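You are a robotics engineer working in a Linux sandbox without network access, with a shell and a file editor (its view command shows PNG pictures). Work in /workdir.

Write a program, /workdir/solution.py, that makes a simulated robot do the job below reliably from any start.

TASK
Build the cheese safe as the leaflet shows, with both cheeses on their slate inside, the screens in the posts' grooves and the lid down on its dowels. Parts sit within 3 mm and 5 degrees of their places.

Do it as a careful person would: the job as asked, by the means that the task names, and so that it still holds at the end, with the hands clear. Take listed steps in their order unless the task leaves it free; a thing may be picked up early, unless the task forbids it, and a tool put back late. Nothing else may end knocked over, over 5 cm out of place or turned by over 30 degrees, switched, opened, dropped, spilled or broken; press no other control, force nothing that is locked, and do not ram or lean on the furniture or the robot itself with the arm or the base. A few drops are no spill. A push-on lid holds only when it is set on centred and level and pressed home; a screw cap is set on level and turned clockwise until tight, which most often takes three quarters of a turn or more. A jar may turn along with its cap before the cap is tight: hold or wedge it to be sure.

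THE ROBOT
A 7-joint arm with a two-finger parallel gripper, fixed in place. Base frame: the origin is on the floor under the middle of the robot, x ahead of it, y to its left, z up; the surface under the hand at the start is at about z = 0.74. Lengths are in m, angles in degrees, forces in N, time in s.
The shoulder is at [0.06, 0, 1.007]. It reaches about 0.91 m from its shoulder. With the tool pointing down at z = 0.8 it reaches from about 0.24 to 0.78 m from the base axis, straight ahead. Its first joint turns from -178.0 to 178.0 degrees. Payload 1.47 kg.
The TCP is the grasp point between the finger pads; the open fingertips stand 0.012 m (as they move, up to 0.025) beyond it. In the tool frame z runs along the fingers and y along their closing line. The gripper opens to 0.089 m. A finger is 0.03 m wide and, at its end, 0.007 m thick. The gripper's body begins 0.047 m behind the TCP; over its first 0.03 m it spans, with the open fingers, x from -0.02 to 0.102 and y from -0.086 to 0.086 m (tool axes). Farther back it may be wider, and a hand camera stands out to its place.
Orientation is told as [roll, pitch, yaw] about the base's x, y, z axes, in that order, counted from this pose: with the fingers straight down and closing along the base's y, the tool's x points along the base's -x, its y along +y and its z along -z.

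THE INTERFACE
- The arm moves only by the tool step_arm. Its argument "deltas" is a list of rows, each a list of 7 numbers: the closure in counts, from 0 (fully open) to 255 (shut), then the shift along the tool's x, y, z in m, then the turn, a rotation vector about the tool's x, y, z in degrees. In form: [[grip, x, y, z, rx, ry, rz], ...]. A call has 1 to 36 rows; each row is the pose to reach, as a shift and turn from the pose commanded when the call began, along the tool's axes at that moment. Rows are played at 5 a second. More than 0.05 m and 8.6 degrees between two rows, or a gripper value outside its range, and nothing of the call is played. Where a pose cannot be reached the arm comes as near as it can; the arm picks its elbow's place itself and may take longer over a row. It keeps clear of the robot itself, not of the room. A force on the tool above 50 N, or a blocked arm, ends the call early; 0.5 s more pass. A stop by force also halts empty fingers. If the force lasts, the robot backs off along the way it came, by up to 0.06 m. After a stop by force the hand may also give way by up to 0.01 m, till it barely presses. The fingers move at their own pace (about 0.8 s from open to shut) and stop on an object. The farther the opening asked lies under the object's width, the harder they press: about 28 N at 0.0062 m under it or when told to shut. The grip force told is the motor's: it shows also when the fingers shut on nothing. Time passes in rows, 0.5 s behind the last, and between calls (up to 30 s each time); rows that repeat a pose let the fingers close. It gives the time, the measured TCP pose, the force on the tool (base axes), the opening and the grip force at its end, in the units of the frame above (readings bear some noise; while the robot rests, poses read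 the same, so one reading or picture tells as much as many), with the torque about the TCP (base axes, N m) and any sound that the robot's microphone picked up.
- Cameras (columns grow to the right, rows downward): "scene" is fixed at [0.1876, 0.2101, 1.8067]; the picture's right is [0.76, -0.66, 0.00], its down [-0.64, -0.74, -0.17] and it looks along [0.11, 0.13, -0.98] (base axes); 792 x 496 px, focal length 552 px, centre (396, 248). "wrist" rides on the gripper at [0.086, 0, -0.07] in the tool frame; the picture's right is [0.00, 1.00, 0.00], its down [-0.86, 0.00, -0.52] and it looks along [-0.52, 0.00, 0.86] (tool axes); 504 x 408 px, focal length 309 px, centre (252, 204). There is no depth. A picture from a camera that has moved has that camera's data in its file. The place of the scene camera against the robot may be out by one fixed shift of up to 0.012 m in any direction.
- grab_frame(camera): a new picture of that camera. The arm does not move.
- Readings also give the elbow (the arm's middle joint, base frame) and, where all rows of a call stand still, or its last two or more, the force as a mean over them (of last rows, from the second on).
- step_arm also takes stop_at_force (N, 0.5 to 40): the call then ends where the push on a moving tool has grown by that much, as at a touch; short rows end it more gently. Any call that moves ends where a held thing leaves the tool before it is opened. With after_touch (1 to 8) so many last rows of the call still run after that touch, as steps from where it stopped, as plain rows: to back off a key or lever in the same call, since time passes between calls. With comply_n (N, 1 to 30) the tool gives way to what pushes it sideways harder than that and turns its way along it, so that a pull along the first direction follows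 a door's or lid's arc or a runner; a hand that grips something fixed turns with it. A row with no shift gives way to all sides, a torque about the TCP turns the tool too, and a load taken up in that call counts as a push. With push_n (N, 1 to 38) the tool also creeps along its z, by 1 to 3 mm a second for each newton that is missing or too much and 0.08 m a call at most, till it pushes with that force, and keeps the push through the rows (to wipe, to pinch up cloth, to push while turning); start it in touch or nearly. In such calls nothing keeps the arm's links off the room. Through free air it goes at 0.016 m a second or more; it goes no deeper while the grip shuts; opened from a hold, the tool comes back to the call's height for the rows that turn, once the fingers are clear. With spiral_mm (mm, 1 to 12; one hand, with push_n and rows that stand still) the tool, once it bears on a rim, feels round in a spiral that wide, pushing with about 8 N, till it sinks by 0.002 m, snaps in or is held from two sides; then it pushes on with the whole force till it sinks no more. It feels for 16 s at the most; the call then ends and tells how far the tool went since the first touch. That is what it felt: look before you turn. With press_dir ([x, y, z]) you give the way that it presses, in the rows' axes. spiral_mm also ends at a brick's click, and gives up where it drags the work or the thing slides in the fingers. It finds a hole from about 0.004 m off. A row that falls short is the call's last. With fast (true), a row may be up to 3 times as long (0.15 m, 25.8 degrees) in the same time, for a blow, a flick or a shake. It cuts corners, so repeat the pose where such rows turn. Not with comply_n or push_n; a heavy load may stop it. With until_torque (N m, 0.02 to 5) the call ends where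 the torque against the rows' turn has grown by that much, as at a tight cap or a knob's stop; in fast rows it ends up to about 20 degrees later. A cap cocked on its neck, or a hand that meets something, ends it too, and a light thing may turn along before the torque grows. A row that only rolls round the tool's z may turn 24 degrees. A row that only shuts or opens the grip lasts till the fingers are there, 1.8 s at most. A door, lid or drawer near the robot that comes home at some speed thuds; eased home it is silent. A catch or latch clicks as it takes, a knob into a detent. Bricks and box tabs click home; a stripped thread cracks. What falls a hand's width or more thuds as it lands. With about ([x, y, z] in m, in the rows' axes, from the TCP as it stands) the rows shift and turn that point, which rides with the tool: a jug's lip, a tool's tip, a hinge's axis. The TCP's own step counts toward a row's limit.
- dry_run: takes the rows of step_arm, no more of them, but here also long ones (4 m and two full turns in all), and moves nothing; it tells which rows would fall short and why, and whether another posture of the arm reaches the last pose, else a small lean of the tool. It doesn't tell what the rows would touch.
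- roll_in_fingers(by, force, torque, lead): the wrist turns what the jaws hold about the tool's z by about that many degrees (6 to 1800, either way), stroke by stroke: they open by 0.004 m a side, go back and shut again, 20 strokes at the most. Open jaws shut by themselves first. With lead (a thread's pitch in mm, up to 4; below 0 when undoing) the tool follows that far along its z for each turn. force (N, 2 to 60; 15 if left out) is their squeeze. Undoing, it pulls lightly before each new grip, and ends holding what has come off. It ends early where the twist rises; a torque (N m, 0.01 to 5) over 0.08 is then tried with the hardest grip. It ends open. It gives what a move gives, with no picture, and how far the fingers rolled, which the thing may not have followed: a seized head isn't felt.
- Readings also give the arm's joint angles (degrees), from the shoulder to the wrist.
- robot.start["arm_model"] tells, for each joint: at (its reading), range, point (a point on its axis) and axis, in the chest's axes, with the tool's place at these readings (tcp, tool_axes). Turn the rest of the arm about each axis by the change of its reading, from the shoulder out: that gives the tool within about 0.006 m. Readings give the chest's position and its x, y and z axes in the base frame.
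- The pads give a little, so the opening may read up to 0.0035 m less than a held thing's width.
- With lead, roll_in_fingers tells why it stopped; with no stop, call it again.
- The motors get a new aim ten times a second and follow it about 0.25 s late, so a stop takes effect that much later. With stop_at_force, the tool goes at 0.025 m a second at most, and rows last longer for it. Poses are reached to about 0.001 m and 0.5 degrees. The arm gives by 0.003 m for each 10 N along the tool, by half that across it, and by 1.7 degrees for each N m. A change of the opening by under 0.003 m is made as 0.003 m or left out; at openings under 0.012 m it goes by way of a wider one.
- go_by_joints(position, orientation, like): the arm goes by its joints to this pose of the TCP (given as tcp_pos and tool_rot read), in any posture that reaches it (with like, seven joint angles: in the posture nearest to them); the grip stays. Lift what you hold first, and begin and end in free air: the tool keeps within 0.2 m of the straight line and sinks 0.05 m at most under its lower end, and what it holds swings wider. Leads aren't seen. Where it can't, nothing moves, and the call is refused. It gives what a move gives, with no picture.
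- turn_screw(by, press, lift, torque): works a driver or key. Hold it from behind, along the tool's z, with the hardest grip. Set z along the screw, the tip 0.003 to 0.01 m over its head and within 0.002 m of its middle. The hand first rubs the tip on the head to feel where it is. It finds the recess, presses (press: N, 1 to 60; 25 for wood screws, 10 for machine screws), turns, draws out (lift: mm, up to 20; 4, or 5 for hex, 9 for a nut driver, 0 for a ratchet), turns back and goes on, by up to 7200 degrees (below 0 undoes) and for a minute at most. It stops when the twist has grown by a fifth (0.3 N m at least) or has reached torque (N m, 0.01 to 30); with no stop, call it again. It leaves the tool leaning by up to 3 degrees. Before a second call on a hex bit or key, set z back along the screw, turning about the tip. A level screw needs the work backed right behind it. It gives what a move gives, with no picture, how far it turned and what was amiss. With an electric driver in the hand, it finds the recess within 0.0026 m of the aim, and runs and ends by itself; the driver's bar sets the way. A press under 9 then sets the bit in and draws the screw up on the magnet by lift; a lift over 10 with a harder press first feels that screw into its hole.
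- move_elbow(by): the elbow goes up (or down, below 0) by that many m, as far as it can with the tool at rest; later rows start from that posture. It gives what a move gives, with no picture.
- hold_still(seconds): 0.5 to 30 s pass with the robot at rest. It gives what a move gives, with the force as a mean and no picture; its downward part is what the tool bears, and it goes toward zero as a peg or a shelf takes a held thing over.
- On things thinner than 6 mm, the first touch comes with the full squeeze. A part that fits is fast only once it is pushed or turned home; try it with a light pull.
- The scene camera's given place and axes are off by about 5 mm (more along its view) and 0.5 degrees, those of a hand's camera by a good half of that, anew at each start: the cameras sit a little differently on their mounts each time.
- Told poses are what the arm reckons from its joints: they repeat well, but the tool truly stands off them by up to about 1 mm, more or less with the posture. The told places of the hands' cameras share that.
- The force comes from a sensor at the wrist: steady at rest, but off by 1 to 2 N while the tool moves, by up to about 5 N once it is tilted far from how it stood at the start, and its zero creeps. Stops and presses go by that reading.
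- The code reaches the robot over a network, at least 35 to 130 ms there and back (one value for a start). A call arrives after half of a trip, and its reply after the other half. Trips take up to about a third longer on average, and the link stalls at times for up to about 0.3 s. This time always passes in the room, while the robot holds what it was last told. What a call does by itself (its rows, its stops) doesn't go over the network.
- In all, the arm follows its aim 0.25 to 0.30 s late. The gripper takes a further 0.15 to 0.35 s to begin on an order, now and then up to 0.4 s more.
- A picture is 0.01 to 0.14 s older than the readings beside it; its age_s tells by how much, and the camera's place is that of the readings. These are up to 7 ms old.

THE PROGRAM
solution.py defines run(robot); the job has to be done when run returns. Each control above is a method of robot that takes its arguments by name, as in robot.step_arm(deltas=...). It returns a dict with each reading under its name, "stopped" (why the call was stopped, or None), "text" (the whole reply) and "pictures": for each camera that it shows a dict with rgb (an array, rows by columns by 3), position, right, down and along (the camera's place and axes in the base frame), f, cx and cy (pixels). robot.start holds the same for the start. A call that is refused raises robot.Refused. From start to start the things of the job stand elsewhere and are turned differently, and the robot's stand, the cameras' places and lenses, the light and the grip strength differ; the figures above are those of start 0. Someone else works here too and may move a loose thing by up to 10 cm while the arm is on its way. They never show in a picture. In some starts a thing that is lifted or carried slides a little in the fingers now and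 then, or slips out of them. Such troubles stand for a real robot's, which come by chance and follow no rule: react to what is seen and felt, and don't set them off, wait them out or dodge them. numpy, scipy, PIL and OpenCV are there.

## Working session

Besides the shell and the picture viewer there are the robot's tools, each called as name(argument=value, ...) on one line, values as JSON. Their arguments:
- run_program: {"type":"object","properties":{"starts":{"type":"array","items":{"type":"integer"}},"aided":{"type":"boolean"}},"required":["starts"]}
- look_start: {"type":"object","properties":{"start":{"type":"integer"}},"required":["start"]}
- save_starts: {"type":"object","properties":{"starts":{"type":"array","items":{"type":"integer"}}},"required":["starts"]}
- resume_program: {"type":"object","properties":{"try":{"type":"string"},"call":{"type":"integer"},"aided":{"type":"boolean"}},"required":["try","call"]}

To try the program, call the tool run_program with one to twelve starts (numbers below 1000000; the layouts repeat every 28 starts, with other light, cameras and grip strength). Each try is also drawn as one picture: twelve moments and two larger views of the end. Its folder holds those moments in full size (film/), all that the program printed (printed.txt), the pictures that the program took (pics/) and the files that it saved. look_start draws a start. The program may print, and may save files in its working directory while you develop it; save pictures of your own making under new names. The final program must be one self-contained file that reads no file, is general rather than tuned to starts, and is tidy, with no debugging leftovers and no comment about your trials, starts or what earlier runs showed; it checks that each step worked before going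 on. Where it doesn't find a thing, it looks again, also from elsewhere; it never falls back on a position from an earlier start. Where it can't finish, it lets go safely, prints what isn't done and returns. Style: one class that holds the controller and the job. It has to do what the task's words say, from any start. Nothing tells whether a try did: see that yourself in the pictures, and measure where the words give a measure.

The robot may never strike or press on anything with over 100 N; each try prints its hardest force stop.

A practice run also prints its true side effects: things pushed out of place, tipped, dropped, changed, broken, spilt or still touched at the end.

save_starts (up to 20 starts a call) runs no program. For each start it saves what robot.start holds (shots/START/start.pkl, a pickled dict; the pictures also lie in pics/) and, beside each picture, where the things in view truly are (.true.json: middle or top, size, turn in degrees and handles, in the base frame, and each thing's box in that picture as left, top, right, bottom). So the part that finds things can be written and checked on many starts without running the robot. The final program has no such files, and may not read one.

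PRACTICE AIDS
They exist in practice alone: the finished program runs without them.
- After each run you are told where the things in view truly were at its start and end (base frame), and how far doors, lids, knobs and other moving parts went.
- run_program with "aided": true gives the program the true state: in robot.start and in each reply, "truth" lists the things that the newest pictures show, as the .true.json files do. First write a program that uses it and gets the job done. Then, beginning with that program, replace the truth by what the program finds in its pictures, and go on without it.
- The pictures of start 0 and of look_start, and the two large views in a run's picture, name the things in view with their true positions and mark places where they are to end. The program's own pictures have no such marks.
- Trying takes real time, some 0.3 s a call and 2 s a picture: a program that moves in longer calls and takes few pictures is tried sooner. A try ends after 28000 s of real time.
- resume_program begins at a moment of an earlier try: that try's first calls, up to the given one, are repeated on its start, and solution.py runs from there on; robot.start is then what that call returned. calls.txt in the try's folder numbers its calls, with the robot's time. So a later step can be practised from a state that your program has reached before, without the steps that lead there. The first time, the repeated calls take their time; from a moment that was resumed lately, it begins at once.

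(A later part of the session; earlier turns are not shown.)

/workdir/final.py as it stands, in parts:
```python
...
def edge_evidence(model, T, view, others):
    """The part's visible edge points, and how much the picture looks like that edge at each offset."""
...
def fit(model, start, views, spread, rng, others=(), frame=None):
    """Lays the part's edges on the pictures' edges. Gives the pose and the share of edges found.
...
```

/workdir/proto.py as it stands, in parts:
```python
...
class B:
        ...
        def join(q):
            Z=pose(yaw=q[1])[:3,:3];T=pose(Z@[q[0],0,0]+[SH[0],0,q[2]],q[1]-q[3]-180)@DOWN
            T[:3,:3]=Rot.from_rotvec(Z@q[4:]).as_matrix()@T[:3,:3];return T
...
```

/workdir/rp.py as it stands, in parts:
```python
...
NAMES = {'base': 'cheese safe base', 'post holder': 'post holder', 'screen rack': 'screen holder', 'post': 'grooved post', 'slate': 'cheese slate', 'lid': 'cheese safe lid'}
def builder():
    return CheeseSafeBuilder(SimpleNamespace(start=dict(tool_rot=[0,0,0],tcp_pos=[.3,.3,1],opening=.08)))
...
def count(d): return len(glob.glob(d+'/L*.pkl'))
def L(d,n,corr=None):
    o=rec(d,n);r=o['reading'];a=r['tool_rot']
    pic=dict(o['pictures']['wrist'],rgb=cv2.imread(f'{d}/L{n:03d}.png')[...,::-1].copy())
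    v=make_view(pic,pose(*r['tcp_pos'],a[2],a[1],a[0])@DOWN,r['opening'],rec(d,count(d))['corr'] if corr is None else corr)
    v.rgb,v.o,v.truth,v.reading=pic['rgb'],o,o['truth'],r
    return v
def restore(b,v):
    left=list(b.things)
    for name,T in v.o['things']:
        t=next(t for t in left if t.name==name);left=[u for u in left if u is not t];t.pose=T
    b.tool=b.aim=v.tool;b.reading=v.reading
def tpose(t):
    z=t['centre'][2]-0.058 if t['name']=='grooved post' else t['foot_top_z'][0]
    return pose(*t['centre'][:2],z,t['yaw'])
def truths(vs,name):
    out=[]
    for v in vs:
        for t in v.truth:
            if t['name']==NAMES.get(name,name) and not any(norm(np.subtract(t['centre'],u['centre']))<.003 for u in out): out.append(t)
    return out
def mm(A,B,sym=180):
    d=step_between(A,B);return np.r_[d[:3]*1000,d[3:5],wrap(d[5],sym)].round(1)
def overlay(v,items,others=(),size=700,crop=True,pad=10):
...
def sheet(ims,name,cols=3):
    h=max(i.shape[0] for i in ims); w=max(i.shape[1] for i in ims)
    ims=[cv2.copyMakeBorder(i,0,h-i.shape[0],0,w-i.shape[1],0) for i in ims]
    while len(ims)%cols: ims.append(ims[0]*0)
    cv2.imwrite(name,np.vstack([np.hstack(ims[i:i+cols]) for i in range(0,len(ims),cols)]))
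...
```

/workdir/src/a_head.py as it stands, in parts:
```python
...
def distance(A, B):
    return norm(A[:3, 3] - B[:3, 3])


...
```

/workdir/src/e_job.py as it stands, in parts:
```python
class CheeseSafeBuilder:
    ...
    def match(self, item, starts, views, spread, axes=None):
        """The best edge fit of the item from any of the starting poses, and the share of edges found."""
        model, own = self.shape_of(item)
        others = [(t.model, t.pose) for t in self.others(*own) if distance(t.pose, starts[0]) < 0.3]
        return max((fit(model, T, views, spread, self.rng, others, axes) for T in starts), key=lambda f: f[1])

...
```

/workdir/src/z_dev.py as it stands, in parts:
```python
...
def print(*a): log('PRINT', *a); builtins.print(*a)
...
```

```bash
cd /workdir && for s in 7 8 10; do echo $s; sed -n '/== post/,/== slate/p' runs/016_start$s/log.txt | grep "HELD\|==" | sed 's/    HELD post//' | cut -c1-100; done; sed -n '/== square/,$p' runs/016_start8/log.txt | tail -22 | cut -c1-700; grep "match base" runs/016_start4/log.txt | sed -n '1,4p;18,24p' | cut -c1-150
```

```text
7
== post t 29.5 call 16
 True [ -0.   -0.2 -90.5] tilt 0.3 foot z 0.0383 T [-0.02, -0.01, 0.0]
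 True [ -0.1  -0.1 -90.4] tilt 0.3 foot z 0.0383 T [-0.03, -0.05, 0.0]
 True [ -0.    0.1 -90.8] tilt 0.3 foot z 0.0385 T [0.09, -0.05, 0.0]
 True [ -0.   -0.3 -90.2] tilt 0.2 foot z 0.0374 T [-0.01, -0.05, 0.0]
== post t 82.3 call 37
 True [ -0.3  -0.4 -90. ] tilt 0.5 foot z 0.0385 T [-0.04, -0.01, 0.0]
 True [ -0.2   0.3 -89.7] tilt 0.7 foot z 0.0381 T [-0.03, -0.05, 0.0]
 True [ -0.3   0.2 -89.9] tilt 0.7 foot z 0.0377 T [-0.03, -0.07, 0.0]
 True [ -0.9  -0.2 -89.8] tilt 0.6 foot z 0.0376 T [-0.02, -0.04, 0.0]
 True [ -0.2  -0.2 -89.8] tilt 0.6 foot z 0.0372 T [0.0, 0.01, 0.0]
== post t 113.0 call 58
 True [ -0.6  -0.2 -89.9] tilt 0.4 foot z 0.039 T [-0.01, -0.03, 0.0]
 True [ -0.3   0.  -89.6] tilt 0.5 foot z 0.0379 T [-0.01, -0.02, 0.0]
 True [ -0.4  -0.2 -89.6] tilt 0.4 foot z 0.0382 T [0.0, -0.05, 0.0]
 True [ -0.5  -0.4 -89.5] tilt 0.3 foot z 0.0366 T [-0.04, -0.04, 0.0]
 True [ -0.4  -0.5 -89.8] tilt 0.4 foot z 0.0371 T [-0.07, -0.05, -0.01]
== post t 152.7 call 80
 True [  0.1  -0.1 -89.7] tilt 0.4 foot z 0.0394 T [-0.02, -0.05, 0.0]
 True [  0.1  -0.3 -89.7] tilt 0.4 foot z 0.0381 T [-0.06, -0.06, 0.0]
 True [ -0.5  -0.3 -89.7] tilt 0.4 foot z 0.0379 T [-0.06, -0.05, 0.01]
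 True [ -0.2  -0.3 -89.6] tilt 0.4 foot z 0.0374 T [-0.04, -0.05, 0.0]
== slate t 189.3 call 100
8
== post t 62.0 call 26
 True [ -1.3   0.  -91.5] tilt 0.5 foot z 0.0382 T [0.0, -0.09, 0.0]
 True [ -1.    0.3 -91.5] tilt 0.5 foot z 0.0379 T [-0.02, -0.06, 0.0]
 True [ -0.7  -0.1 -92.5] tilt 0.1 foot z 0.0371 T [-0.01, -0.04, -0.01]
 True [ -0.6   0.  -92.9] tilt 0.1 foot z 0.037 T [-0.01, -0.09, 0.0]
== post t 95.9 call 45
 True [ -1.3   0.2 -91.3] tilt 0.9 foot z 0.0382 T [0.01, -0.04, -0.01]
 True [ -1.4   0.6 -91.3] tilt 0.8 foot z 0.0379 T [0.01, -0.06, 0.0]
 True [ -1.4  -0.  -90.9] tilt 0.7 foot z 0.038 T [0.04, -0.07, -0.01]
 True [ -1.4   0.4 -90.9] tilt 0.7 foot z 0.037 T [0.01, 0.0, 0.0]
== post t 134.2 call 65
 True [  0.8  -1.  -89.6] tilt 0.5 foot z 0.0384 T [0.03, -0.01, 0.0]
 True [  1.2  -0.6 -90.8] tilt 0.4 foot z 0.0373 T [-0.04, -0.02, -0.01]
 True [  0.8  -0.9 -90. ] tilt 0.5 foot z 0.0388 T [0.01, -0.03, 0.0]
 True [  0.4  -0.7 -89.8] tilt 0.4 foot z 0.0371 T [-0.02, -0.04, 0.0]
 True [  0.8  -0.6 -89.6] tilt 0.4 foot z 0.0373 T [0.04, -0.05, -0.01]
== post t 167.5 call 86
 True [  0.2   0.1 -90.8] tilt 0.2 foot z 0.0387 T [-0.03, -0.06, -0.01]
 True [  0.3  -0.1 -90.4] tilt 0.2 foot z 0.0381 T [-0.01, -0.03, 0.0]
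 True [  0.2   0.3 -90.7] tilt 0.2 foot z 0.0383 T [0.03, -0.02, -0.01]
 True [  0.4  -0.1 -90.5] tilt 0.1 foot z 0.0378 T [-0.01, -0.06, 0.0]
 True [  0.2  -0.  -90.3] tilt 0.1 foot z 0.0377 T [-0.08, 0.0, -0.01]
 True [  0.5  -0.4 -94.6] tilt 0.5 foot z 0.0195 T [-0.04, -0.12, 0.01]
== slate t 210.3 call 109
10
== post t 32.7 call 16
 True [  -0.7    0.4 -109.1] tilt 0.2 foot z 0.0199 T [-0.01, -0.02, -0.01]
 True [  -0.8    0.4 -109.2] tilt 0.3 foot z 0.0377 T [-0.02, -0.05, 0.0]
 True [  -0.4    0.6 -109.3] tilt 0.3 foot z 0.0377 T [-0.02, -0.07, 0.0]
 True [  -1.     0.6 -109.3] tilt 0.4 foot z 0.0369 T [-0.02, -0.05, 0.0]
== post t 78.1 call 35
 True [  0.3   0.1 -91.9] tilt 0.7 foot z 0.0374 T [0.03, -0.08, 0.0]
 True [  0.3  -0.3 -91.9] tilt 1.0 foot z 0.0377 T [-0.06, 0.0, -0.01]
 True [  0.3  -0.1 -91.5] tilt 1.0 foot z 0.0381 T [0.01, -0.07, 0.0]
 True [  0.2   0.1 -91.9] tilt 0.8 foot z 0.0365 T [-0.04, -0.02, 0.0]
== post t 117.1 call 55
 True [ -2.   -0.1 -90.9] tilt 0.8 foot z 0.0383 T [-0.06, -0.05, 0.0]
 True [ -1.8  -0.3 -91. ] tilt 0.7 foot z 0.0378 T [-0.05, -0.01, 0.0]
 True [ -1.6   0.3 -91.2] tilt 0.6 foot z 0.0371 T [-0.03, -0.01, -0.01]
 True [ -2.2   0.1 -91.1] tilt 0.7 foot z 0.0366 T [-0.06, -0.08, 0.0]
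== post t 149.9 call 74
 True [ -1.8   0.2 -90.3] tilt 0.7 foot z 0.0382 T [-0.05, -0.02, -0.01]
 True [ -1.2   0.1 -90.1] tilt 0.5 foot z 0.0386 T [-0.08, -0.07, 0.0]
 True [ -1.3   0.3 -90.4] tilt 0.4 foot z 0.0374 T [0.01, -0.04, 0.0]
 True [ -1.9   0.5 -90.1] tilt 0.5 foot z 0.0366 T [-0.06, -0.09, 0.0]
== slate t 192.9 call 94
    HELD square cheese True [  1.    0.1 -27.6] tilt 1.4 foot z 0.0381 T [-0.03, -0.06, 0.0]
  stop stopped in row 2: the force on the tool changed by as much as was asked; the commanded pose now lies on the row's line, as far along as the tool got {'stop_at_force': 3} short [ 0.7 -0.   6.  -0.   0.  -0. ] F [-0.4, 0.0, -0.5] open 0.0419 t 297.0 call 166
  let go; in base [38.6  0.1 24.5]
  grip 0.0680 -> 0.0685 0.0 F [-0.5, 0.0, -0.2]
  look 57 call 169 t=300.3 z=0.862 r=0.439 tw=-69 tilt=1 J3=-114 open=0.0685 gf=0.1
    match base q=0.92 moved [0.9 0.3 0.  0.  0.  0. ] | vs truth [-0.7  0.5  0. ] yaw -0.1 tilt 0
    match square cheese q=0.93 moved [-0.3  1.   0.   0.   0.  -0.5] | vs truth [-0.9  0.6 -0.5] yaw 0.5 tilt 0
  CHECK square cheese True [-0.3  1.   0.   0.   0.  -0.5]
== short screen t 300.3 call 169
  grasp tilt 0 effort 0.04 seat 0.03 stretch 0.550
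  stop None {} short [ 61.  -31.4  19.8  -0.    0.1  -0.1] F [-0.2, -0.1, -0.2] open 0.0221 t 304.0 call 170
      t: 304.0 tcp_pos: [0.4634, 0.4295, 0.9402] tool_rot: [0.0, -0.1, -93.0] force: [-0.2, -0.1, -0.2] wrist_torque: [-0.02, -0.03, 0.0] opening: 0.0221 gripper_force: 0.0 joint angles: [175.2, -60.2, -93.2, 85.0, -60.1, 89.8, -7.8] elbow: [0.3192, 0.0311, 1.15] out of reach, approached as far as the arm
PRINT short screen: the arm was stopped (out of reach); trying again
  let go; in base [-322.5  -63.4    8. ]
  grip 0.0220 -> 0.0221 0.1 F [-0.4, 0.2, -0.3]
  stop None {} short [  0.6  -0.4 -61.9   0.1   0.1   0.1] F [-0.5, 0.1, -0.2] open 0.0221 t 305.6 call 172
      t: 305.6 tcp_pos: [0.4638, 0.4285, 0.9483] tool_rot: [0.1, -0.2, -92.9] force: [-0.5, 0.1, -0.2] wrist_torque: [-0.05, -0.06, 0.0] opening: 0.0221 gripper_force: 0.1 joint angles: [175.3, -59.5, -93.0, 84.2, -59.5, 90.5, -8.3] elbow: [0.317, 0.0321, 1.1529] out of reach, approached as far as the arm
PRINT Stopped: the arm was stopped (out of reach).
  stop None {} short [  1.   -1.6 -71.8  -0.   -0.1  -0.5] F [-0.6, 0.2, -0.4] open 0.0221 t 306.5 call 173
      t: 306.5 tcp_pos: [0.4655, 0.4273, 0.9582] tool_rot: [0.1, -0.1, -93.4] force: [-0.6, 0.2, -0.4] wrist_torque: [-0.05, -0.08, 0.0] opening: 0.0221 gripper_force: 0.0 joint angles: [175.6, -57.9, -93.6, 83.2, -57.8, 90.7, -8.7] elbow: [0.313, 0.0331, 1.1602] out of reach, approached as far as the arm
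PRINT The hand may not be clear: the arm was stopped (out of reach).
PRINT Not in place: short screen, short screen, long screen, long screen, lid
    match base q=0.45 moved [-15.6  -3.1   0.    0.    0.   89.7] | vs truth [10.6 -9.5  0. ] yaw -0.0 tilt 0
    match base q=0.45 moved [15.7 -4.5  0.   0.   0.  88.3] | vs truth [10.6 -9.5  0. ] yaw -0.0 tilt 0
    match base q=0.35 moved [-15.7   7.3   0.    0.    0.   90.5] | vs truth [-25.9  16.2   0. ] yaw 0.0 tilt 0
    match base q=0.66 moved [-0.8 -0.3  0.   0.   0.  -0.1] | vs truth [-0.1 -2.2  0. ] yaw -0.1 tilt 0
    match base q=0.00 moved [-0.  0.  0.  0.  0. -0.] | vs truth [ 0.3  0.1 -0. ] yaw -0.0 tilt 0
    match base q=0.94 moved [-0.2  0.  -0.   0.   0.  -0. ] | vs truth [ 0.5 -0.1 -0. ] yaw -0.0 tilt 0
    match base q=0.94 moved [-0.  -0.3  0.   0.   0.   0. ] | vs truth [ 0.7  0.2 -0. ] yaw -0.0 tilt 0
    match base q=0.93 moved [0.1 0.  0.  0.  0.  0. ] | vs truth [ 0.7  0.2 -0. ] yaw -0.0 tilt 0
    match base q=0.93 moved [-0.1 -0.3  0.   0.   0.   0. ] | vs truth [ 0.9  0.4 -0. ] yaw 0.0 tilt 0
    match base q=0.00 moved [0. 0. 0. 0. 0. 0.] | vs truth [ 0.9  0.4 -0. ] yaw 0.0 tilt 0
    match base q=0.00 moved [0. 0. 0. 0. 0. 0.] | vs truth [ 0.9  0.4 -0. ] yaw 0.0 tilt 0
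```

```bash
cd /workdir && grep -A2 "look 4[0-9] \|look 56 \|look 109 \|look 112 " runs/016_start9/log.txt | grep -v "^--" | cut -c1-170; cat > u6.py <<'EOF'
from rp import *
ims=[]
for d,n,name in (('016_start9',56,'square cheese'),('016_start9',109,'lid'),('016_start9',112,'lid'),('016_start4',75,'lid')):
    v=L('runs/'+d,n);b=builder();restore(b,v);it=[t for t in b.things if t.name==name][0]
    T,q=b.match(it,[it.pose],[v],it.play);print(q,mm(tpose(truths([v],name)[0]),T,90))
    ims.append(overlay(v,[(it.model,T)],size=740))
sheet(ims,'v/m.png',2)
EOF
python u6.py
```

```text
  look 40 call 122 t=228.7 z=0.841 r=0.488 tw=24 tilt=1 J3=-16 open=0.0175 gf=27.4
    match slate q=0.84 moved [-0.3  0.3  0.  -0.   0.  -0. ] | vs truth [-2.7 -0.5 -2.3] yaw 0.4 tilt 1
    match slate q=0.84 moved [-0.3  0.3  4.  -0.1  0.  -0. ] | vs truth [-2.8 -0.6 -2.4] yaw 0.4 tilt 1
  look 41 call 124 t=229.8 z=0.841 r=0.488 tw=24 tilt=0 J3=-16 open=0.0175 gf=27.9
    match slate q=0.87 moved [-0.1 -0.1 -0.1 -0.1 -0.1 -0.1] | vs truth [-3.  -0.5 -2. ] yaw 0.3 tilt 0
    match slate q=0.89 moved [-0.1 -0.2  3.8 -0.2 -0.1 -0.1] | vs truth [-3.1 -0.6 -2.1] yaw 0.3 tilt 0
  look 42 call 129 t=235.9 z=0.897 r=0.489 tw=24 tilt=0 J3=-15 open=0.0449 gf=0.1
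    match base q=0.93 moved [-0.2 -0.1  0.   0.   0.   0. ] | vs truth [-1.   0.4  0. ] yaw 0.5 tilt 0
    match slate q=0.72 moved [ 0.5 -2.8  0.   0.   0.   0.8] | vs truth [-0.9  0.3  0.5] yaw 0.3 tilt 0
  look 43 call 131 t=237.2 z=0.897 r=0.489 tw=23 tilt=0 J3=-15 open=0.0449 gf=0.0
    match base q=0.91 moved [ 0.3  0.   0.   0.   0.  -0. ] | vs truth [-0.8  0.2  0. ] yaw 0.5 tilt 0
    match slate q=0.77 moved [-0.   0.1  0.   0.   0.  -0.4] | vs truth [-0.8 -0.1  0.5] yaw -0.2 tilt 0
  look 44 call 137 t=245.8 z=0.974 r=0.486 tw=24 tilt=0 J3=-13 open=0.0175 gf=28.2
    match slate q=0.93 moved [ 0.4  1.  -1.7 -0.3  0.   0.3] | vs truth [-2.3  0.1 -1.7] yaw 0.6 tilt 0
    match slate q=0.90 moved [ 0.4  1.1  2.1 -0.2  0.   0.3] | vs truth [-2.3  0.  -1.9] yaw 0.6 tilt 0
  look 45 call 140 t=252.8 z=0.840 r=0.487 tw=24 tilt=1 J3=-15 open=0.0175 gf=27.5
    match slate q=0.79 moved [-0.6  1.2 -0.5  0.1  0.1 -0.2] | vs truth [-2.4 -0.4 -2.3] yaw 0.2 tilt 1
    match slate q=0.91 moved [-0.5 -0.   3.9 -0.   0.   0.3] | vs truth [-1.4  0.2 -1.8] yaw 0.7 tilt 1
  look 46 call 145 t=259.0 z=0.897 r=0.487 tw=25 tilt=1 J3=-15 open=0.0449 gf=0.0
    match base q=0.91 moved [-0.  -0.2  0.   0.   0.   0. ] | vs truth [-0.9  0.2  0. ] yaw 0.5 tilt 0
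    match slate q=0.74 moved [ 0.2 -1.3  0.   0.   0.  -0.4] | vs truth [-0.9 -0.1  0.5] yaw 0.0 tilt 0
  look 47 call 147 t=264.1 z=0.835 r=0.392 tw=-34 tilt=0 J3=-45 open=0.0677 gf=0.1
    match round cheese q=0.93 moved [-0.2  0.9  0.   0.   0.  -0.1] | vs truth [-1.   0.8  0.5] yaw 8.8 tilt 0
  stop stopped in row 5: the force on the tool changed by as much as was asked; the commanded pose now lies on the row's line, as far along as the tool got {'stop_at_forc
  look 48 call 153 t=273.1 z=1.109 r=0.359 tw=0 tilt=28 J3=-16 open=0.0677 gf=0.1
    match round cheese q=0.91 moved [-2.1 -1.9  0.   0.   0.  -0. ] | vs truth [-0.4  1.9  0.5] yaw -43.7 tilt 0
    discover round cheese True ([0.498, -0.041, 0.74], 99)
  look 49 call 155 t=276.5 z=0.835 r=0.439 tw=-15 tilt=0 J3=-36 open=0.0677 gf=0.1
    match round cheese q=0.90 moved [-0.5 -0.   0.   0.   0.   0.1] | vs truth [-0.3  1.4  0.5] yaw -43.7 tilt 0
  look 50 call 158 t=280.5 z=0.766 r=0.439 tw=-15 tilt=0 J3=-33 open=0.0677 gf=0.2
  look 56 call 178 t=308.4 z=0.834 r=0.476 tw=-23 tilt=0 J3=-34 open=0.0683 gf=0.0
    match square cheese q=0.47 moved [-0.3  1.6  0.   0.   0.  -0.5] | vs truth [ 0.4 -0.  -0.5] yaw -1.8 tilt 0
    NOT confirmed square cheese [0.85]
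  look 109 call 333 t=561.7 z=0.854 r=0.568 tw=-43 tilt=0 J3=-44 open=0.0601 gf=0.1
    match lid q=0.49 moved [ 0.4  0.5  0.   0.   0.  -0.1] | vs truth [-1.   1.1 -0.4] yaw -0.0 tilt 0
    NOT confirmed lid [0.92]
  look 112 call 340 t=573.0 z=0.785 r=0.570 tw=-13 tilt=0 J3=-41 open=0.0601 gf=0.0
    match lid q=0.45 moved [-2.2  0.3  0.   0.   0.  -0.2] | vs truth [-1.7  2.7 -0.4] yaw -0.2 tilt 0
    NOT confirmed lid [0.75]
0.4567901234567901 [ 0.2  0.4  0.  -0.  -0.  -1.7]
0.48292682926829267 [-1.4 -0.2  0.   0.   0.  -0. ]
0.45 [-3.2  0.2  0.   0.   0.  -0.2]
0.41580756013745707 [ 0.3  0.3  0.  -0.  -0.   0.3]
```

View /workdir/v/m.png

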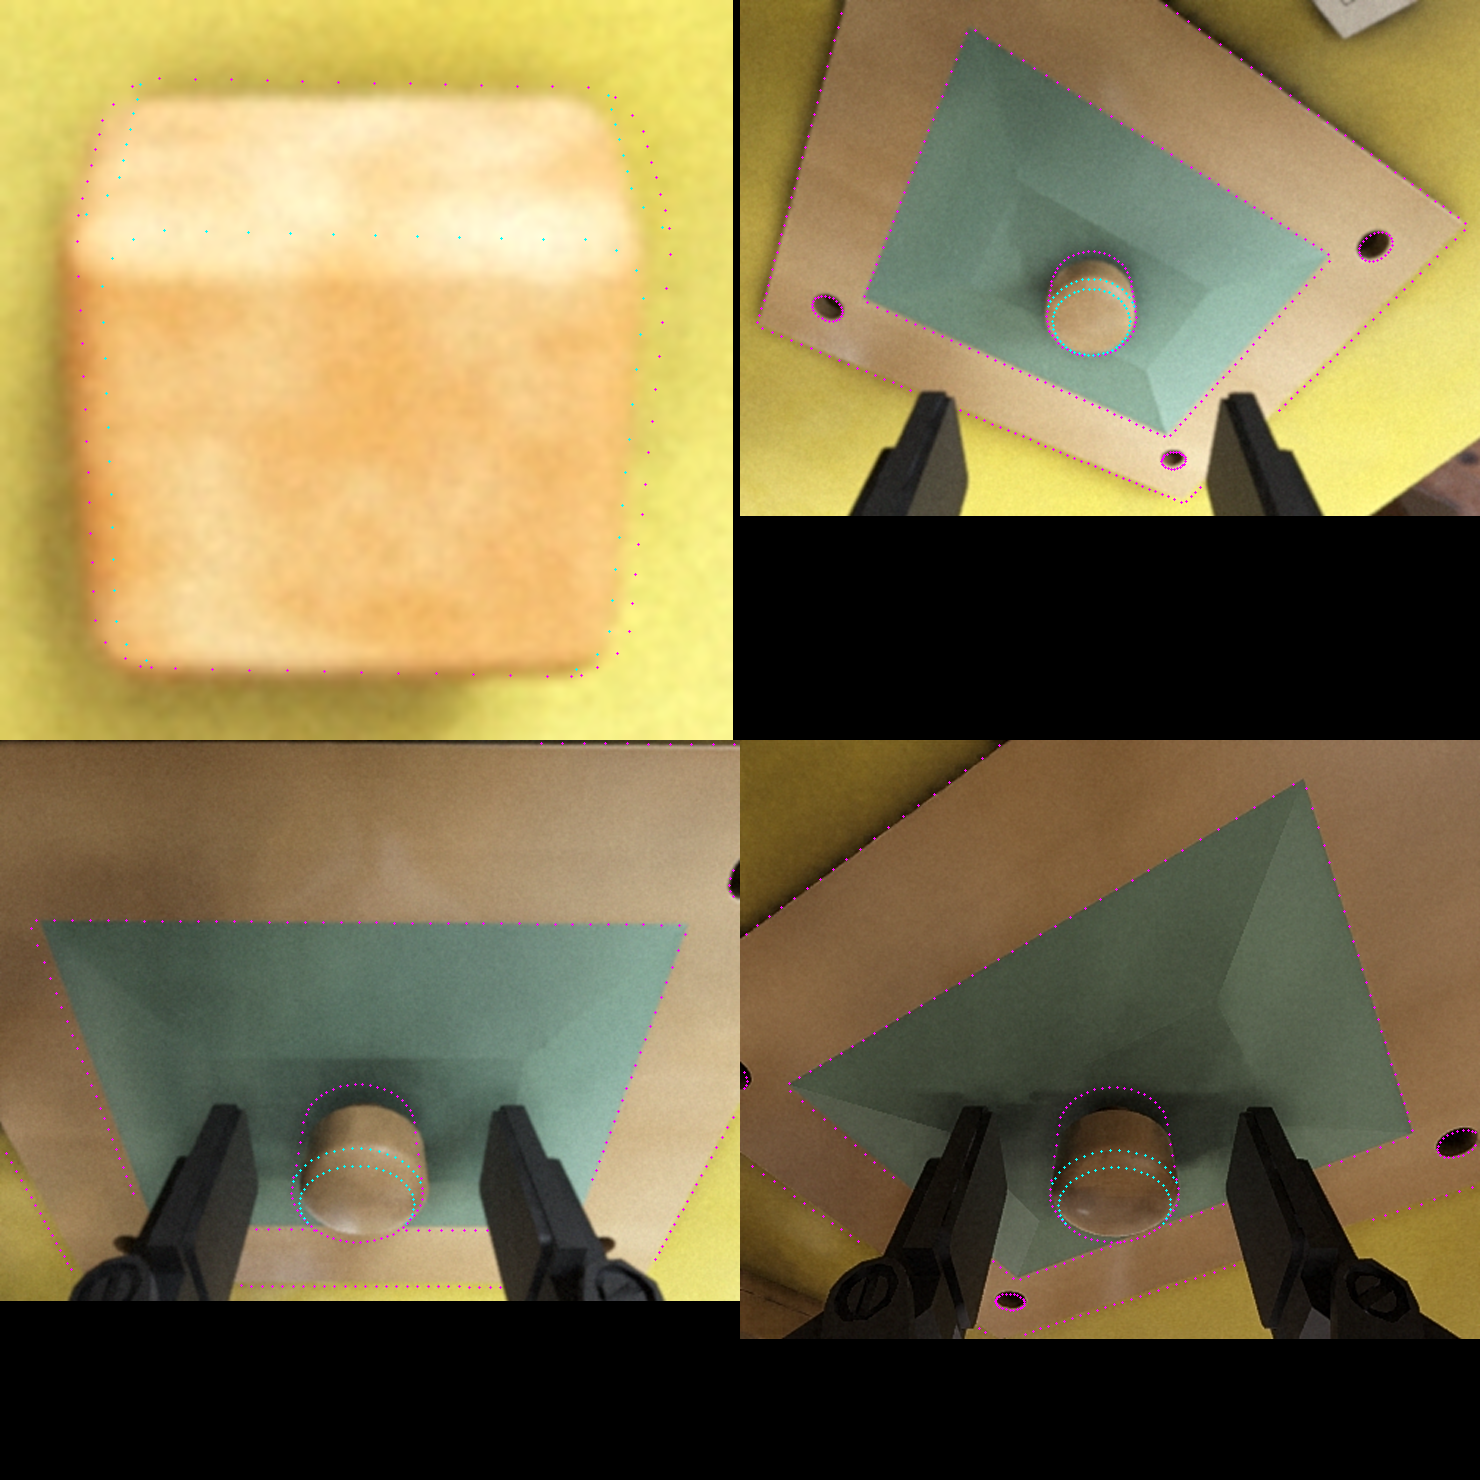

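```bash
cd /workdir && grep correction runs/01[456]*/log.txt | cut -c1-110; cat > u7.py <<'EOF'
from rp import *
for d in sys.argv[1:]:
  d='runs/'+d
  for n in list(range(1,10))+list(range(10,min(count(d),70),5)):
    v=L(d,n);b=builder();out=[]
    for it in (b.base,b.lid,b.slate,b.cheeses[1]):
        t=truths([v],it.name)
        if not t or t[0]['tilt']: continue
        T0=tpose(t[0]);oth=[(next(x for x in b.things if NAMES.get(x.name,x.name)==u['name']).model,tpose(u)) for u in v.truth if u is not t[0] and 'leaflet' not in u['name']]
        T,q=fit(it.model,T0,[v],(.003,.003,.004,.3,.3,1),b.rng,oth)
        e=edge_evidence(it.model,T,v,oth)
        if q>.6 and e.rim.sum()>60: out.append(f"{it.name[:5]} q{q:.2f} d{distance(T,v.camera):.2f} {((T-T0)[:3,3]*1000).round(1)}")
    print(n,' | '.join(out))
EOF
python u7.py 016_start9
```

```text
runs/014_start0/log.txt:  correction [-0.3  2.7  2.   0.1 -0.3  0.3] base yaw 158.6 label [-2.07, -3.87]
runs/014_start1/log.txt:  correction [-0.5 -0.5 -2.4  0.1 -0.2  0.1] base yaw -124.9 label [0.08, -3.32]
runs/014_start2/log.txt:  correction [ 3.1  1.5 -3.  -0.2  0.1 -0.1] base yaw -138.5 label [0.36, -3.49]
runs/015_start10/log.txt:  correction [ 1.7 -1.4 -0.9 -0.2 -0.   0. ] base yaw 127.5 label [-0.24, -4.09]
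runs/015_start3/log.txt:  correction [ 2.5  0.4 -2.1  0.2  0.2 -0.2] base yaw -107.8 label [-1.64, -4.44]
runs/015_start4/log.txt:  correction [-1.7 -1.   2.7  0.1  0.3 -0.2] base yaw 145.0 label [-0.83, -4.71]
runs/015_start5/log.txt:  correction [ 0.7  3.7  1.8 -0.1 -0.4 -0.3] base yaw -89.5 label [0.4, -3.93]
runs/015_start6/log.txt:  correction [ 1.8 -0.   1.3  0.  -0.2 -0.2] base yaw -154.8 label [-0.31, -4.2]
runs/015_start7/log.txt:  correction [-0.9  1.6  6.5 -0.4  0.4  0.3] base yaw 4.7 label [0.77, -3.78]
runs/015_start8/log.txt:  correction [ 1.9  2.8  0.2 -0.1 -0.4 -0. ] base yaw -93.2 label [-1.64, -3.91]
runs/015_start9/log.txt:  correction [ 0.3  0.3  3.8  0.1  0.1 -0.2] base yaw -59.5 label [-0.79, -3.36]
runs/016_start10/log.txt:  correction [ 2.2 -1.2 -1.3 -0.2 -0.1  0. ] base yaw 127.4 label [-0.66, -4.06]
runs/016_start4/log.txt:  correction [-1.8 -0.7  2.8  0.1  0.3 -0.2] base yaw 145.0 label [-1.25, -4.52]
runs/016_start7/log.txt:  correction [-1.   1.9  6.6 -0.3  0.5  0.4] base yaw 4.6 label [-0.6, -3.52]
runs/016_start8/log.txt:  correction [ 1.1  2.7  0.1 -0.1 -0.3 -0. ] base yaw -93.1 label [-0.82, -3.74]
runs/016_start9/log.txt:  correction [ 0.3  0.   3.9  0.1  0.1 -0.2] base yaw -59.5 label [-0.25, -3.21]
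1 base q0.82 d0.57 [ 1.5 -0.2 -3.1]
2 base q0.91 d0.47 [-1.   0.3  1.1] | lid q0.80 d0.58 [-1.4  0.6 -0.4]
3 base q0.85 d0.54 [-1.2  0.3  0.4] | lid q0.78 d0.47 [-1.6  0.9 -1.6] | slate q0.96 d0.51 [-3.3 -0.7 -5.5]
4 lid q0.87 d0.55 [-1.7  3.7 -3.5] | slate q0.92 d0.55 [-3.9  3.1 -5.3] | squar q0.71 d0.48 [ 0.7 -0.3 -2.8]
5 base q0.97 d0.33 [-1.5  0.4  0.1] | lid q0.84 d0.40 [-1.1  1.9  0.1] | slate q0.96 d0.45 [-2.  -4.2 -3.7]
6 base q0.95 d0.29 [-1.3  0.3 -0.2]
7 base q0.95 d0.34 [-1.2  0.4 -0.2] | lid q0.69 d0.49 [-0.5  0.9 -2.5] | slate q0.93 d0.41 [ 1.8 -2.3 -5.5]
8 base q0.81 d0.39 [-0.5  0.1 -0.4]
9 base q0.94 d0.37 [ 1.2 -0.6 -1.5]
10 base q0.91 d0.34 [ 1.6 -0.8 -1.9]
15 
20 base q0.94 d0.30 [-1.3  0.3  0.1] | lid q0.71 d0.31 [-0.7  2.2  0.9] | slate q0.96 d0.37 [-2.4 -2.8 -2.8]
25 base q0.92 d0.22 [-1.4  0.1 -1.2]
30 base q0.90 d0.20 [-0.6 -0.2 -0.2]
35 base q0.85 d0.54 [-1.3 -0.   0.3] | lid q0.82 d0.50 [-0.5  1.1 -3.2] | slate q0.97 d0.47 [-2.3  0.2 -5.1]
40 base q0.94 d0.19 [-1.   0.3 -0.2]
45 base q0.93 d0.19 [-0.7  0.3 -0.3]
50 squar q0.72 d0.11 [-1.2  1.8 -1.4]
55 base q0.90 d0.23 [-1.1 -0.  -0.5] | lid q0.76 d0.45 [-0.4  0.4 -1.4] | slate q0.90 d0.21 [-0.6 -1.4 -2.4]
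60 squar q0.89 d0.19 [-2.8 -0.6 -4.4]
65 base q0.68 d0.63 [-1.1  0.4  1.6] | lid q0.84 d0.52 [-1.3  2.2 -3.1]
```

```bash
cd /workdir && wc -l src/*.py && cat src/a_head.py src/b_shapes.py
```

```text
  125 src/a_head.py
  204 src/b_shapes.py
  254 src/c_vision.py
   66 src/d_parts.py
  490 src/e_job.py
   58 src/z_dev.py
 1197 total
"""Builds the cheese safe: posts, slate, cheeses, screens and lid, in the leaflet's order.

Every part is found by laying a shape model over the wrist camera's pictures: first by its
colours, then by its edges. Poses are 4x4 matrices in the robot's base frame.
"""
from types import SimpleNamespace

import cv2
import numpy as np
from numpy.linalg import inv, norm
from scipy.ndimage import gaussian_filter1d, maximum_filter1d
from scipy.spatial import ConvexHull, KDTree
from scipy.spatial.transform import Rotation

TABLE = 0.74
SHOULDER = np.array([0.06, 0.0, 1.007])
FULL_OPENING = 0.0889
DOWN = np.diag([-1.0, 1.0, -1.0, 1.0])
CORNERS = np.array([(1, 1), (-1, 1), (-1, -1), (1, -1)])


# ---------------------------------------------------------------- poses

def pose(x=0.0, y=0.0, z=0.0, yaw=0.0, pitch=0.0, roll=0.0):
    T = np.eye(4)
    T[:3, :3] = Rotation.from_euler("xyz", [roll, pitch, yaw], degrees=True).as_matrix()
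    T[:3, 3] = x, y, z
    return T


def motion(steps):
    """Poses from rows of a shift (m) and a rotation vector (degrees)."""
    steps = np.asarray(steps, float)
    T = np.tile(np.eye(4), steps.shape[:-1] + (1, 1))
    T[..., :3, :3] = Rotation.from_rotvec(steps[..., 3:], degrees=True).as_matrix()
    T[..., :3, 3] = steps[..., :3]
    return T


def step_between(A, B):
    """Shift and rotation vector, in the axes of A, that lead from A to B."""
    D = inv(A) @ B
    return np.r_[D[:3, 3], Rotation.from_matrix(D[:3, :3]).as_rotvec(degrees=True)]


def apply(T, points):
    return points @ np.swapaxes(T[..., :3, :3], -1, -2) + T[..., None, :3, 3]


def raised(T, by):
    return pose(z=by) @ T


def at_height(T, z):
    return raised(T, z - T[2, 3])


def wrap(angle, period=360):
    return (angle + period / 2) % period - period / 2


def azimuth(T):
    return np.degrees(np.arctan2(T[1, 3], T[0, 3] - SHOULDER[0]))


def radius(T):
    return np.hypot(T[0, 3] - SHOULDER[0], T[1, 3])


def heading(T):
    return np.degrees(np.arctan2(-T[0, 1], T[1, 1]))


def distance(A, B):
    return norm(A[:3, 3] - B[:3, 3])


def tilt(T):
    return np.degrees(np.arccos(min(1.0, abs(T[2, 2]))))


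def twist(T):
    """Angle of the last joint for this pose of the tool."""
    return wrap(azimuth(T) - heading(T) - 180)


def stretch(T):
    """How far upper arm and forearm must span for this pose of the tool."""
    d = T[:3, 3] - 0.247 * T[:3, 2] - SHOULDER
    along = d @ T[:3, 2]
    return np.hypot(along, norm(d - along * T[:3, 2]) - 0.076)


def polar(r, bearing, z, roll=0.0, lean=0.0):
    """Tool pose by distance and bearing from the arm's axis, last joint and outward lean."""
    return pose(SHOULDER[0], yaw=bearing) @ pose(r, 0, z, pitch=-lean) @ pose(yaw=-roll - 180) @ DOWN


def line(A, B, pace):
    """Poses from A (left out) to B, at most pace m and 8 degrees apart."""
    step = step_between(A, B)
    count = int(max(1, np.ceil(norm(step[:3]) / pace), np.ceil(norm(step[3:]) / 8)))
    return list(A @ motion(np.outer(np.arange(1, count + 1) / count, step)))


def to_polar(T):
    """Radius, bearing, height, last joint and lean (a rotation vector) of a pose of the tool."""
    upright = polar(radius(T), azimuth(T), T[2, 3], twist(T))
    return np.r_[radius(T), azimuth(T), T[2, 3], twist(T), step_between(upright, T)[3:]]


def swing(A, B, widest):
    """Poses from A (left out) to B round the arm's axis, the last joint staying within its range."""
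    a, b = to_polar(A), to_polar(B)
    stations = [a, np.r_[min(a[0], widest), a[1:]], np.r_[min(b[0], widest), b[1:]], b]
    poses = []
    for p, q in zip(stations, stations[1:]):
        d = q - p
        length = norm([d[0], d[2], np.radians(d[1]) * max(p[0], q[0])])
        count = int(np.ceil(max(length / 0.04, norm([d[1] - d[3], *d[4:]]) / 7.5)))
        for k in range(1, count + 1):
            c = p + d * k / count
            poses.append(polar(*c[:4]) @ motion(np.r_[0, 0, 0, c[4:]]))
    return poses


# ---------------------------------------------------------------- shapes

YELLOW, WOOD, GREEN, GREY, WHITE, ORANGE, DARK, FLOOR = range(8)
MESH = None


def ring(z, *size, at=(0.0, 0.0), count=24):
    """Points of a level circle (one size) or the corners of a level rectangle (two half sizes)."""
    angles = np.arange(count) * 2 * np.pi / count
    xy = size[0] * np.c_[np.cos(angles), np.sin(angles)] if len(size) == 1 else CORNERS * size
    return np.c_[xy + at, np.full(len(xy), z)]


def along(a, b, spacing):
    count = int(np.ceil(norm(np.subtract(b, a)) / spacing))
    return a + np.outer((np.arange(count) + 0.5) / count, np.subtract(b, a))


def outline(corners, spacing):
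    return np.vstack([along(a, b, spacing) for a, b in zip(corners, np.roll(corners, -1, 0))])


def block(colour, z0, z1, *size, at=(0.0, 0.0)):
    return colour, ring(z0, *size, at=at), ring(z1, *size, at=at)


def shape(solids, probes, holes=(), spacing=0.003, short_spacing=0.003):
    """A part made of convex solids, with the points of its edges and its colour probes.

    A solid is a colour and the rings that span it; a hole is a ring in a wooden top face.
    A probe is a colour, a weight (below 0: that colour must not be seen) and its points.
    """
    hulls = [(colour, ConvexHull(np.vstack(rings))) for colour, *rings in solids]
    planes = [np.unique(hull.equations.round(6), axis=0) for _, hull in hulls]
    rows = []

    def add_edge(a, b, first, second, colour, own):
        points = along(a, b, spacing if norm(b - a) > 0.013 else short_spacing)
        for k, (other, _) in enumerate(hulls):
            if k != own and other == colour:
                points = points[(points @ planes[k][:, :3].T + planes[k][:, 3]).max(1) > 2e-4]
        rows.extend(np.r_[p, (b - a) / norm(b - a), first, second, colour] for p in points)

    for own, (colour, hull) in enumerate(hulls):
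        normals = hull.equations[:, :3]
        for i, neighbours in enumerate(hull.neighbors):
            for j in neighbours:
                if colour is not MESH and i < j and normals[i] @ normals[j] < 0.9999:
                    a, b = hull.points[np.intersect1d(hull.simplices[i], hull.simplices[j])]
                    add_edge(a, b, normals[i], normals[j], colour, own)
    for rim in holes:
        for a, b in zip(rim, np.roll(rim, -1, 0)):
            inward = rim.mean(0) - (a + b) / 2
            for p in along(a, b, spacing / 2):
                rows.append(np.r_[p, (b - a) / norm(b - a), 0, 0, 1, 0.001 * inward / norm(inward) - (0, 0, 1), WOOD])
    rows = np.array(rows)
    return SimpleNamespace(
        points=rows[:, :3], tangents=rows[:, 3:6], faces=rows[:, 6:12].reshape(-1, 2, 3),
        colours=rows[:, 12].astype(int), planes=np.vstack(planes),
        first_planes=np.cumsum([0] + [len(p) for p in planes[:-1]]),
        corners=np.vstack([hull.points for _, hull in hulls]), probes=probes)


def group(members):
    """One shape made of several, each given with its pose in the group."""
    starts = np.cumsum([0] + [len(m.planes) for m, _ in members])
    return SimpleNamespace(
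        points=np.vstack([apply(T, m.points) for m, T in members]),
        tangents=np.vstack([m.tangents @ T[:3, :3].T for m, T in members]),
        faces=np.vstack([m.faces @ T[:3, :3].T for m, T in members]),
        colours=np.concatenate([m.colours for m, _ in members]),
        planes=np.vstack([m.planes @ inv(T) for m, T in members]),
        first_planes=np.concatenate([m.first_planes + n for (m, _), n in zip(members, starts)]),
        corners=np.vstack([apply(T, m.corners) for m, T in members]),
        probes=[(colour, weight * (0.4 if k else 1), apply(T, points))
                for k, (m, T) in enumerate(members) for colour, weight, points in m.probes])


def board_probes(half_x, half_y, z, colour, margin=0.007):
    """The colour just inside a board's outline, and none of it just outside."""
    return [(colour, 1, outline(ring(z, half_x - margin, half_y - margin), 0.02)),
            (colour, -1, outline(ring(z / 2, half_x + 1.5 * margin, half_y + 1.5 * margin), 0.02))]


SOCKETS = CORNERS * (0.085, 0.065)
HOLDER_SOCKETS = [(x, 0.0) for x in (-0.087, -0.029, 0.029, 0.087)]
RACK_SLOTS = (-0.06, -0.02, 0.02, 0.06)
RACK_WALLS = (-0.0716, -0.04, 0.0, 0.04, 0.0716)
BOARD = 0.02
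POST_BODY, POST_TOP, TENON = 0.115, 0.1275, 0.012
SCREEN_HEIGHT, RACK_FLOOR, RACK_TOP = 0.1133, 0.008, 0.028
SLATE_THICKNESS = 0.006


def base_shape():
    return shape(
        [block(WOOD, 0, BOARD, 0.108, 0.088)],
        board_probes(0.108, 0.088, BOARD, WOOD) + [
            (WOOD, 1, outline(ring(BOARD, 0.055, 0.035), 0.02)),
            (WOOD, -0.5, ring(BOARD, 0.085, 0.065))],
        [ring(BOARD, 0.0071, 0.0071, at=at) for at in SOCKETS], 0.004)


def holder_shape():
    return shape([block(WOOD, 0, BOARD, 0.115, 0.032)], board_probes(0.115, 0.032, BOARD, WOOD),
                 [ring(BOARD, 0.0077, 0.0077, at=at) for at in HOLDER_SOCKETS])


def post_shape():
    """The origin is at the shoulder, where the tenon begins."""
    ribs = [(WOOD, ring(0, 0.0044, 0.0044, at=c * 0.00765), ring(0.1095, 0.0044, 0.0044, at=c * 0.00765),
             ring(POST_BODY, 0.0026, 0.0026, at=c * 0.00775)) for c in CORNERS]
    return shape(
        ribs + [block(WOOD, 0, POST_BODY, 0.006, 0.006),
                (WOOD, ring(POST_BODY, 0.005), ring(0.1237, 0.005), ring(POST_TOP, 0.0028)),
                (WOOD, ring(0, 0.007, 0.007), ring(-0.008, 0.007, 0.007), ring(-TENON, 0.005, 0.005))],
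        [(WOOD, 1, np.vstack([along((*c * 0.007, 0.02), (*c * 0.007, 0.125), 0.021) for c in CORNERS]))],
        spacing=0.004, short_spacing=0.0015)


def screen_shape(half):
    rail, top, middle = 0.016, SCREEN_HEIGHT, half - 0.008
    stiles = [(GREEN, ring(0, 0.0065, 0.0019, at=at), ring(0.004, 0.008, 0.003, at=at),
               ring(top - 0.004, 0.008, 0.003, at=at), ring(top, 0.0065, 0.0019, at=at))
              for at in ((-middle, 0), (middle, 0))]
    frame = np.array([(-middle, 0, 0.03), (-middle, 0, top - 0.006), (middle, 0, top - 0.006), (middle, 0, 0.03)])
    return shape(
        stiles + [block(GREEN, 0, rail, half - 0.0145, 0.003), block(GREEN, top - rail, top, half - 0.0145, 0.003),
                  block(MESH, rail, top - rail, half - rail, 0.0003)],
        [(GREEN, 1, np.vstack([along(a, b, 0.012) for a, b in zip(frame, frame[1:])])),
         (GREEN, -0.5, np.vstack([along((x, 0, 0.06), (x, 0, top), 0.012) for x in (-half - 0.01, half + 0.01)]))],
        spacing=0.005, short_spacing=0.0005)


def rack_shape():
    walls = [block(WOOD, RACK_FLOOR, RACK_TOP, 0.045, 0.0084 if abs(y) > 0.06 else 0.0167, at=(0, y)) for y in RACK_WALLS]
    return shape([block(WOOD, 0, RACK_FLOOR, 0.082, 0.080)] + walls,
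                 [(YELLOW, -1, outline(ring(RACK_FLOOR, 0.076, 0.074), 0.02))])


def slate_shape():
    return shape(
        [block(GREY, 0, SLATE_THICKNESS, 0.068, 0.047), block(WOOD, SLATE_THICKNESS, 0.051, 0.007),
         (WOOD, ring(0.0495, 0.007), ring(0.0525, 0.009), ring(0.068, 0.009), ring(0.071, 0.006))],
        board_probes(0.068, 0.047, SLATE_THICKNESS, GREY, 0.006) + [(WOOD, 0.7, along((0, 0, 0.02), (0, 0, 0.07), 0.01))])


def cheese_probes(colour, z, inside, outside):
    return [(colour, 1, np.vstack([inside, inside * (0.4, 0.4, 1)])),
            (colour, -0.7, outside), (YELLOW, 0.3, outside * (1, 1, 0) + (0, 0, z))]


def round_shape():
    return shape([(WHITE, ring(0, 0.0195), ring(0.0026, 0.0222), ring(0.0262, 0.0222), ring(0.031, 0.0182))],
                 cheese_probes(WHITE, 0.015, ring(0.02, 0.017, count=12), ring(0.015, 0.034, count=16)))


def square_shape():
    def section(z, half):
        return np.vstack([ring(z, half, half - 0.003), ring(z, half - 0.003, half)])
    return shape([(ORANGE, section(0, 0.019), section(0.0026, 0.021), section(0.0222, 0.021), section(0.025, 0.019))],
                 cheese_probes(ORANGE, 0.013, outline(ring(0.018, 0.017, 0.017), 0.008),
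                               outline(ring(0.013, 0.029, 0.029), 0.011)))


def lid_shape():
    return shape(
        [block(WOOD, 0, 0.010, 0.108, 0.088), (GREEN, ring(0.010, 0.074, 0.054), ring(0.018, 0.04, 0.02)),
         (WOOD, ring(0.018, 0.015), ring(0.0405, 0.015), ring(0.0433, 0.0128))],
        board_probes(0.108, 0.088, 0.010, WOOD) + [
            (GREEN, 1.5, outline(ring(0.012, 0.067, 0.047), 0.02)), (WOOD, 1, outline(ring(0.010, 0.081, 0.061), 0.02))],
        [ring(0.010, 0.006, at=at, count=12) for at in SOCKETS], 0.004)


def finger_boxes(opening):
    """Corners of the fingers' links in the tool's frame, from the tips back."""
    gap = opening / 2
    tip = 0.025 - 0.013 * (opening / FULL_OPENING) ** 2
    levels = ((tip, gap, gap + 0.008), (tip - 0.04, gap, gap + 0.016), (tip - 0.052, gap + 0.002, gap + 0.021),
              (tip - 0.065, gap + 0.002, gap + 0.04))
    return [np.array([(x, side * y, z) for x in (-0.015, 0.015) for z, *span in pair for y in span])
            for side in (-1, 1) for pair in zip(levels, levels[1:])]


def hand_points(opening):
    """Points all over the side of the hand that meets things first, in the tool's frame."""
    fingers = [outline(box[[k, k + 1, k + 5, k + 4]], 0.008) for box in finger_boxes(opening) for k in (0, 2)]
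    palm = [outline(ring(-0.047, 0.028 * k, 0.05 * k), 0.008) for k in (0.5, 1)]
    camera = [outline(ring(-0.047, 0.018 * k, 0.02 * k, at=(0.084, 0)), 0.008) for k in (0.5, 1)]
    wrist = [outline(ring(z, 0.05, 0.05), 0.008) for z in (-0.085, -0.11)]
    return np.vstack(fingers + palm + camera + wrist)


def clearance(points, model, T):
    """How near the points come to the part at T (below 0: inside it)."""
    depths = apply(inv(T), points) @ model.planes[:, :3].T + model.planes[:, 3]
    return np.maximum.reduceat(depths, model.first_planes, 1).min()


def displacement(model, A, B):
    """The farthest that any corner of the part moves between two poses."""
    return norm(apply(A, model.corners) - apply(B, model.corners), axis=1).max()
```

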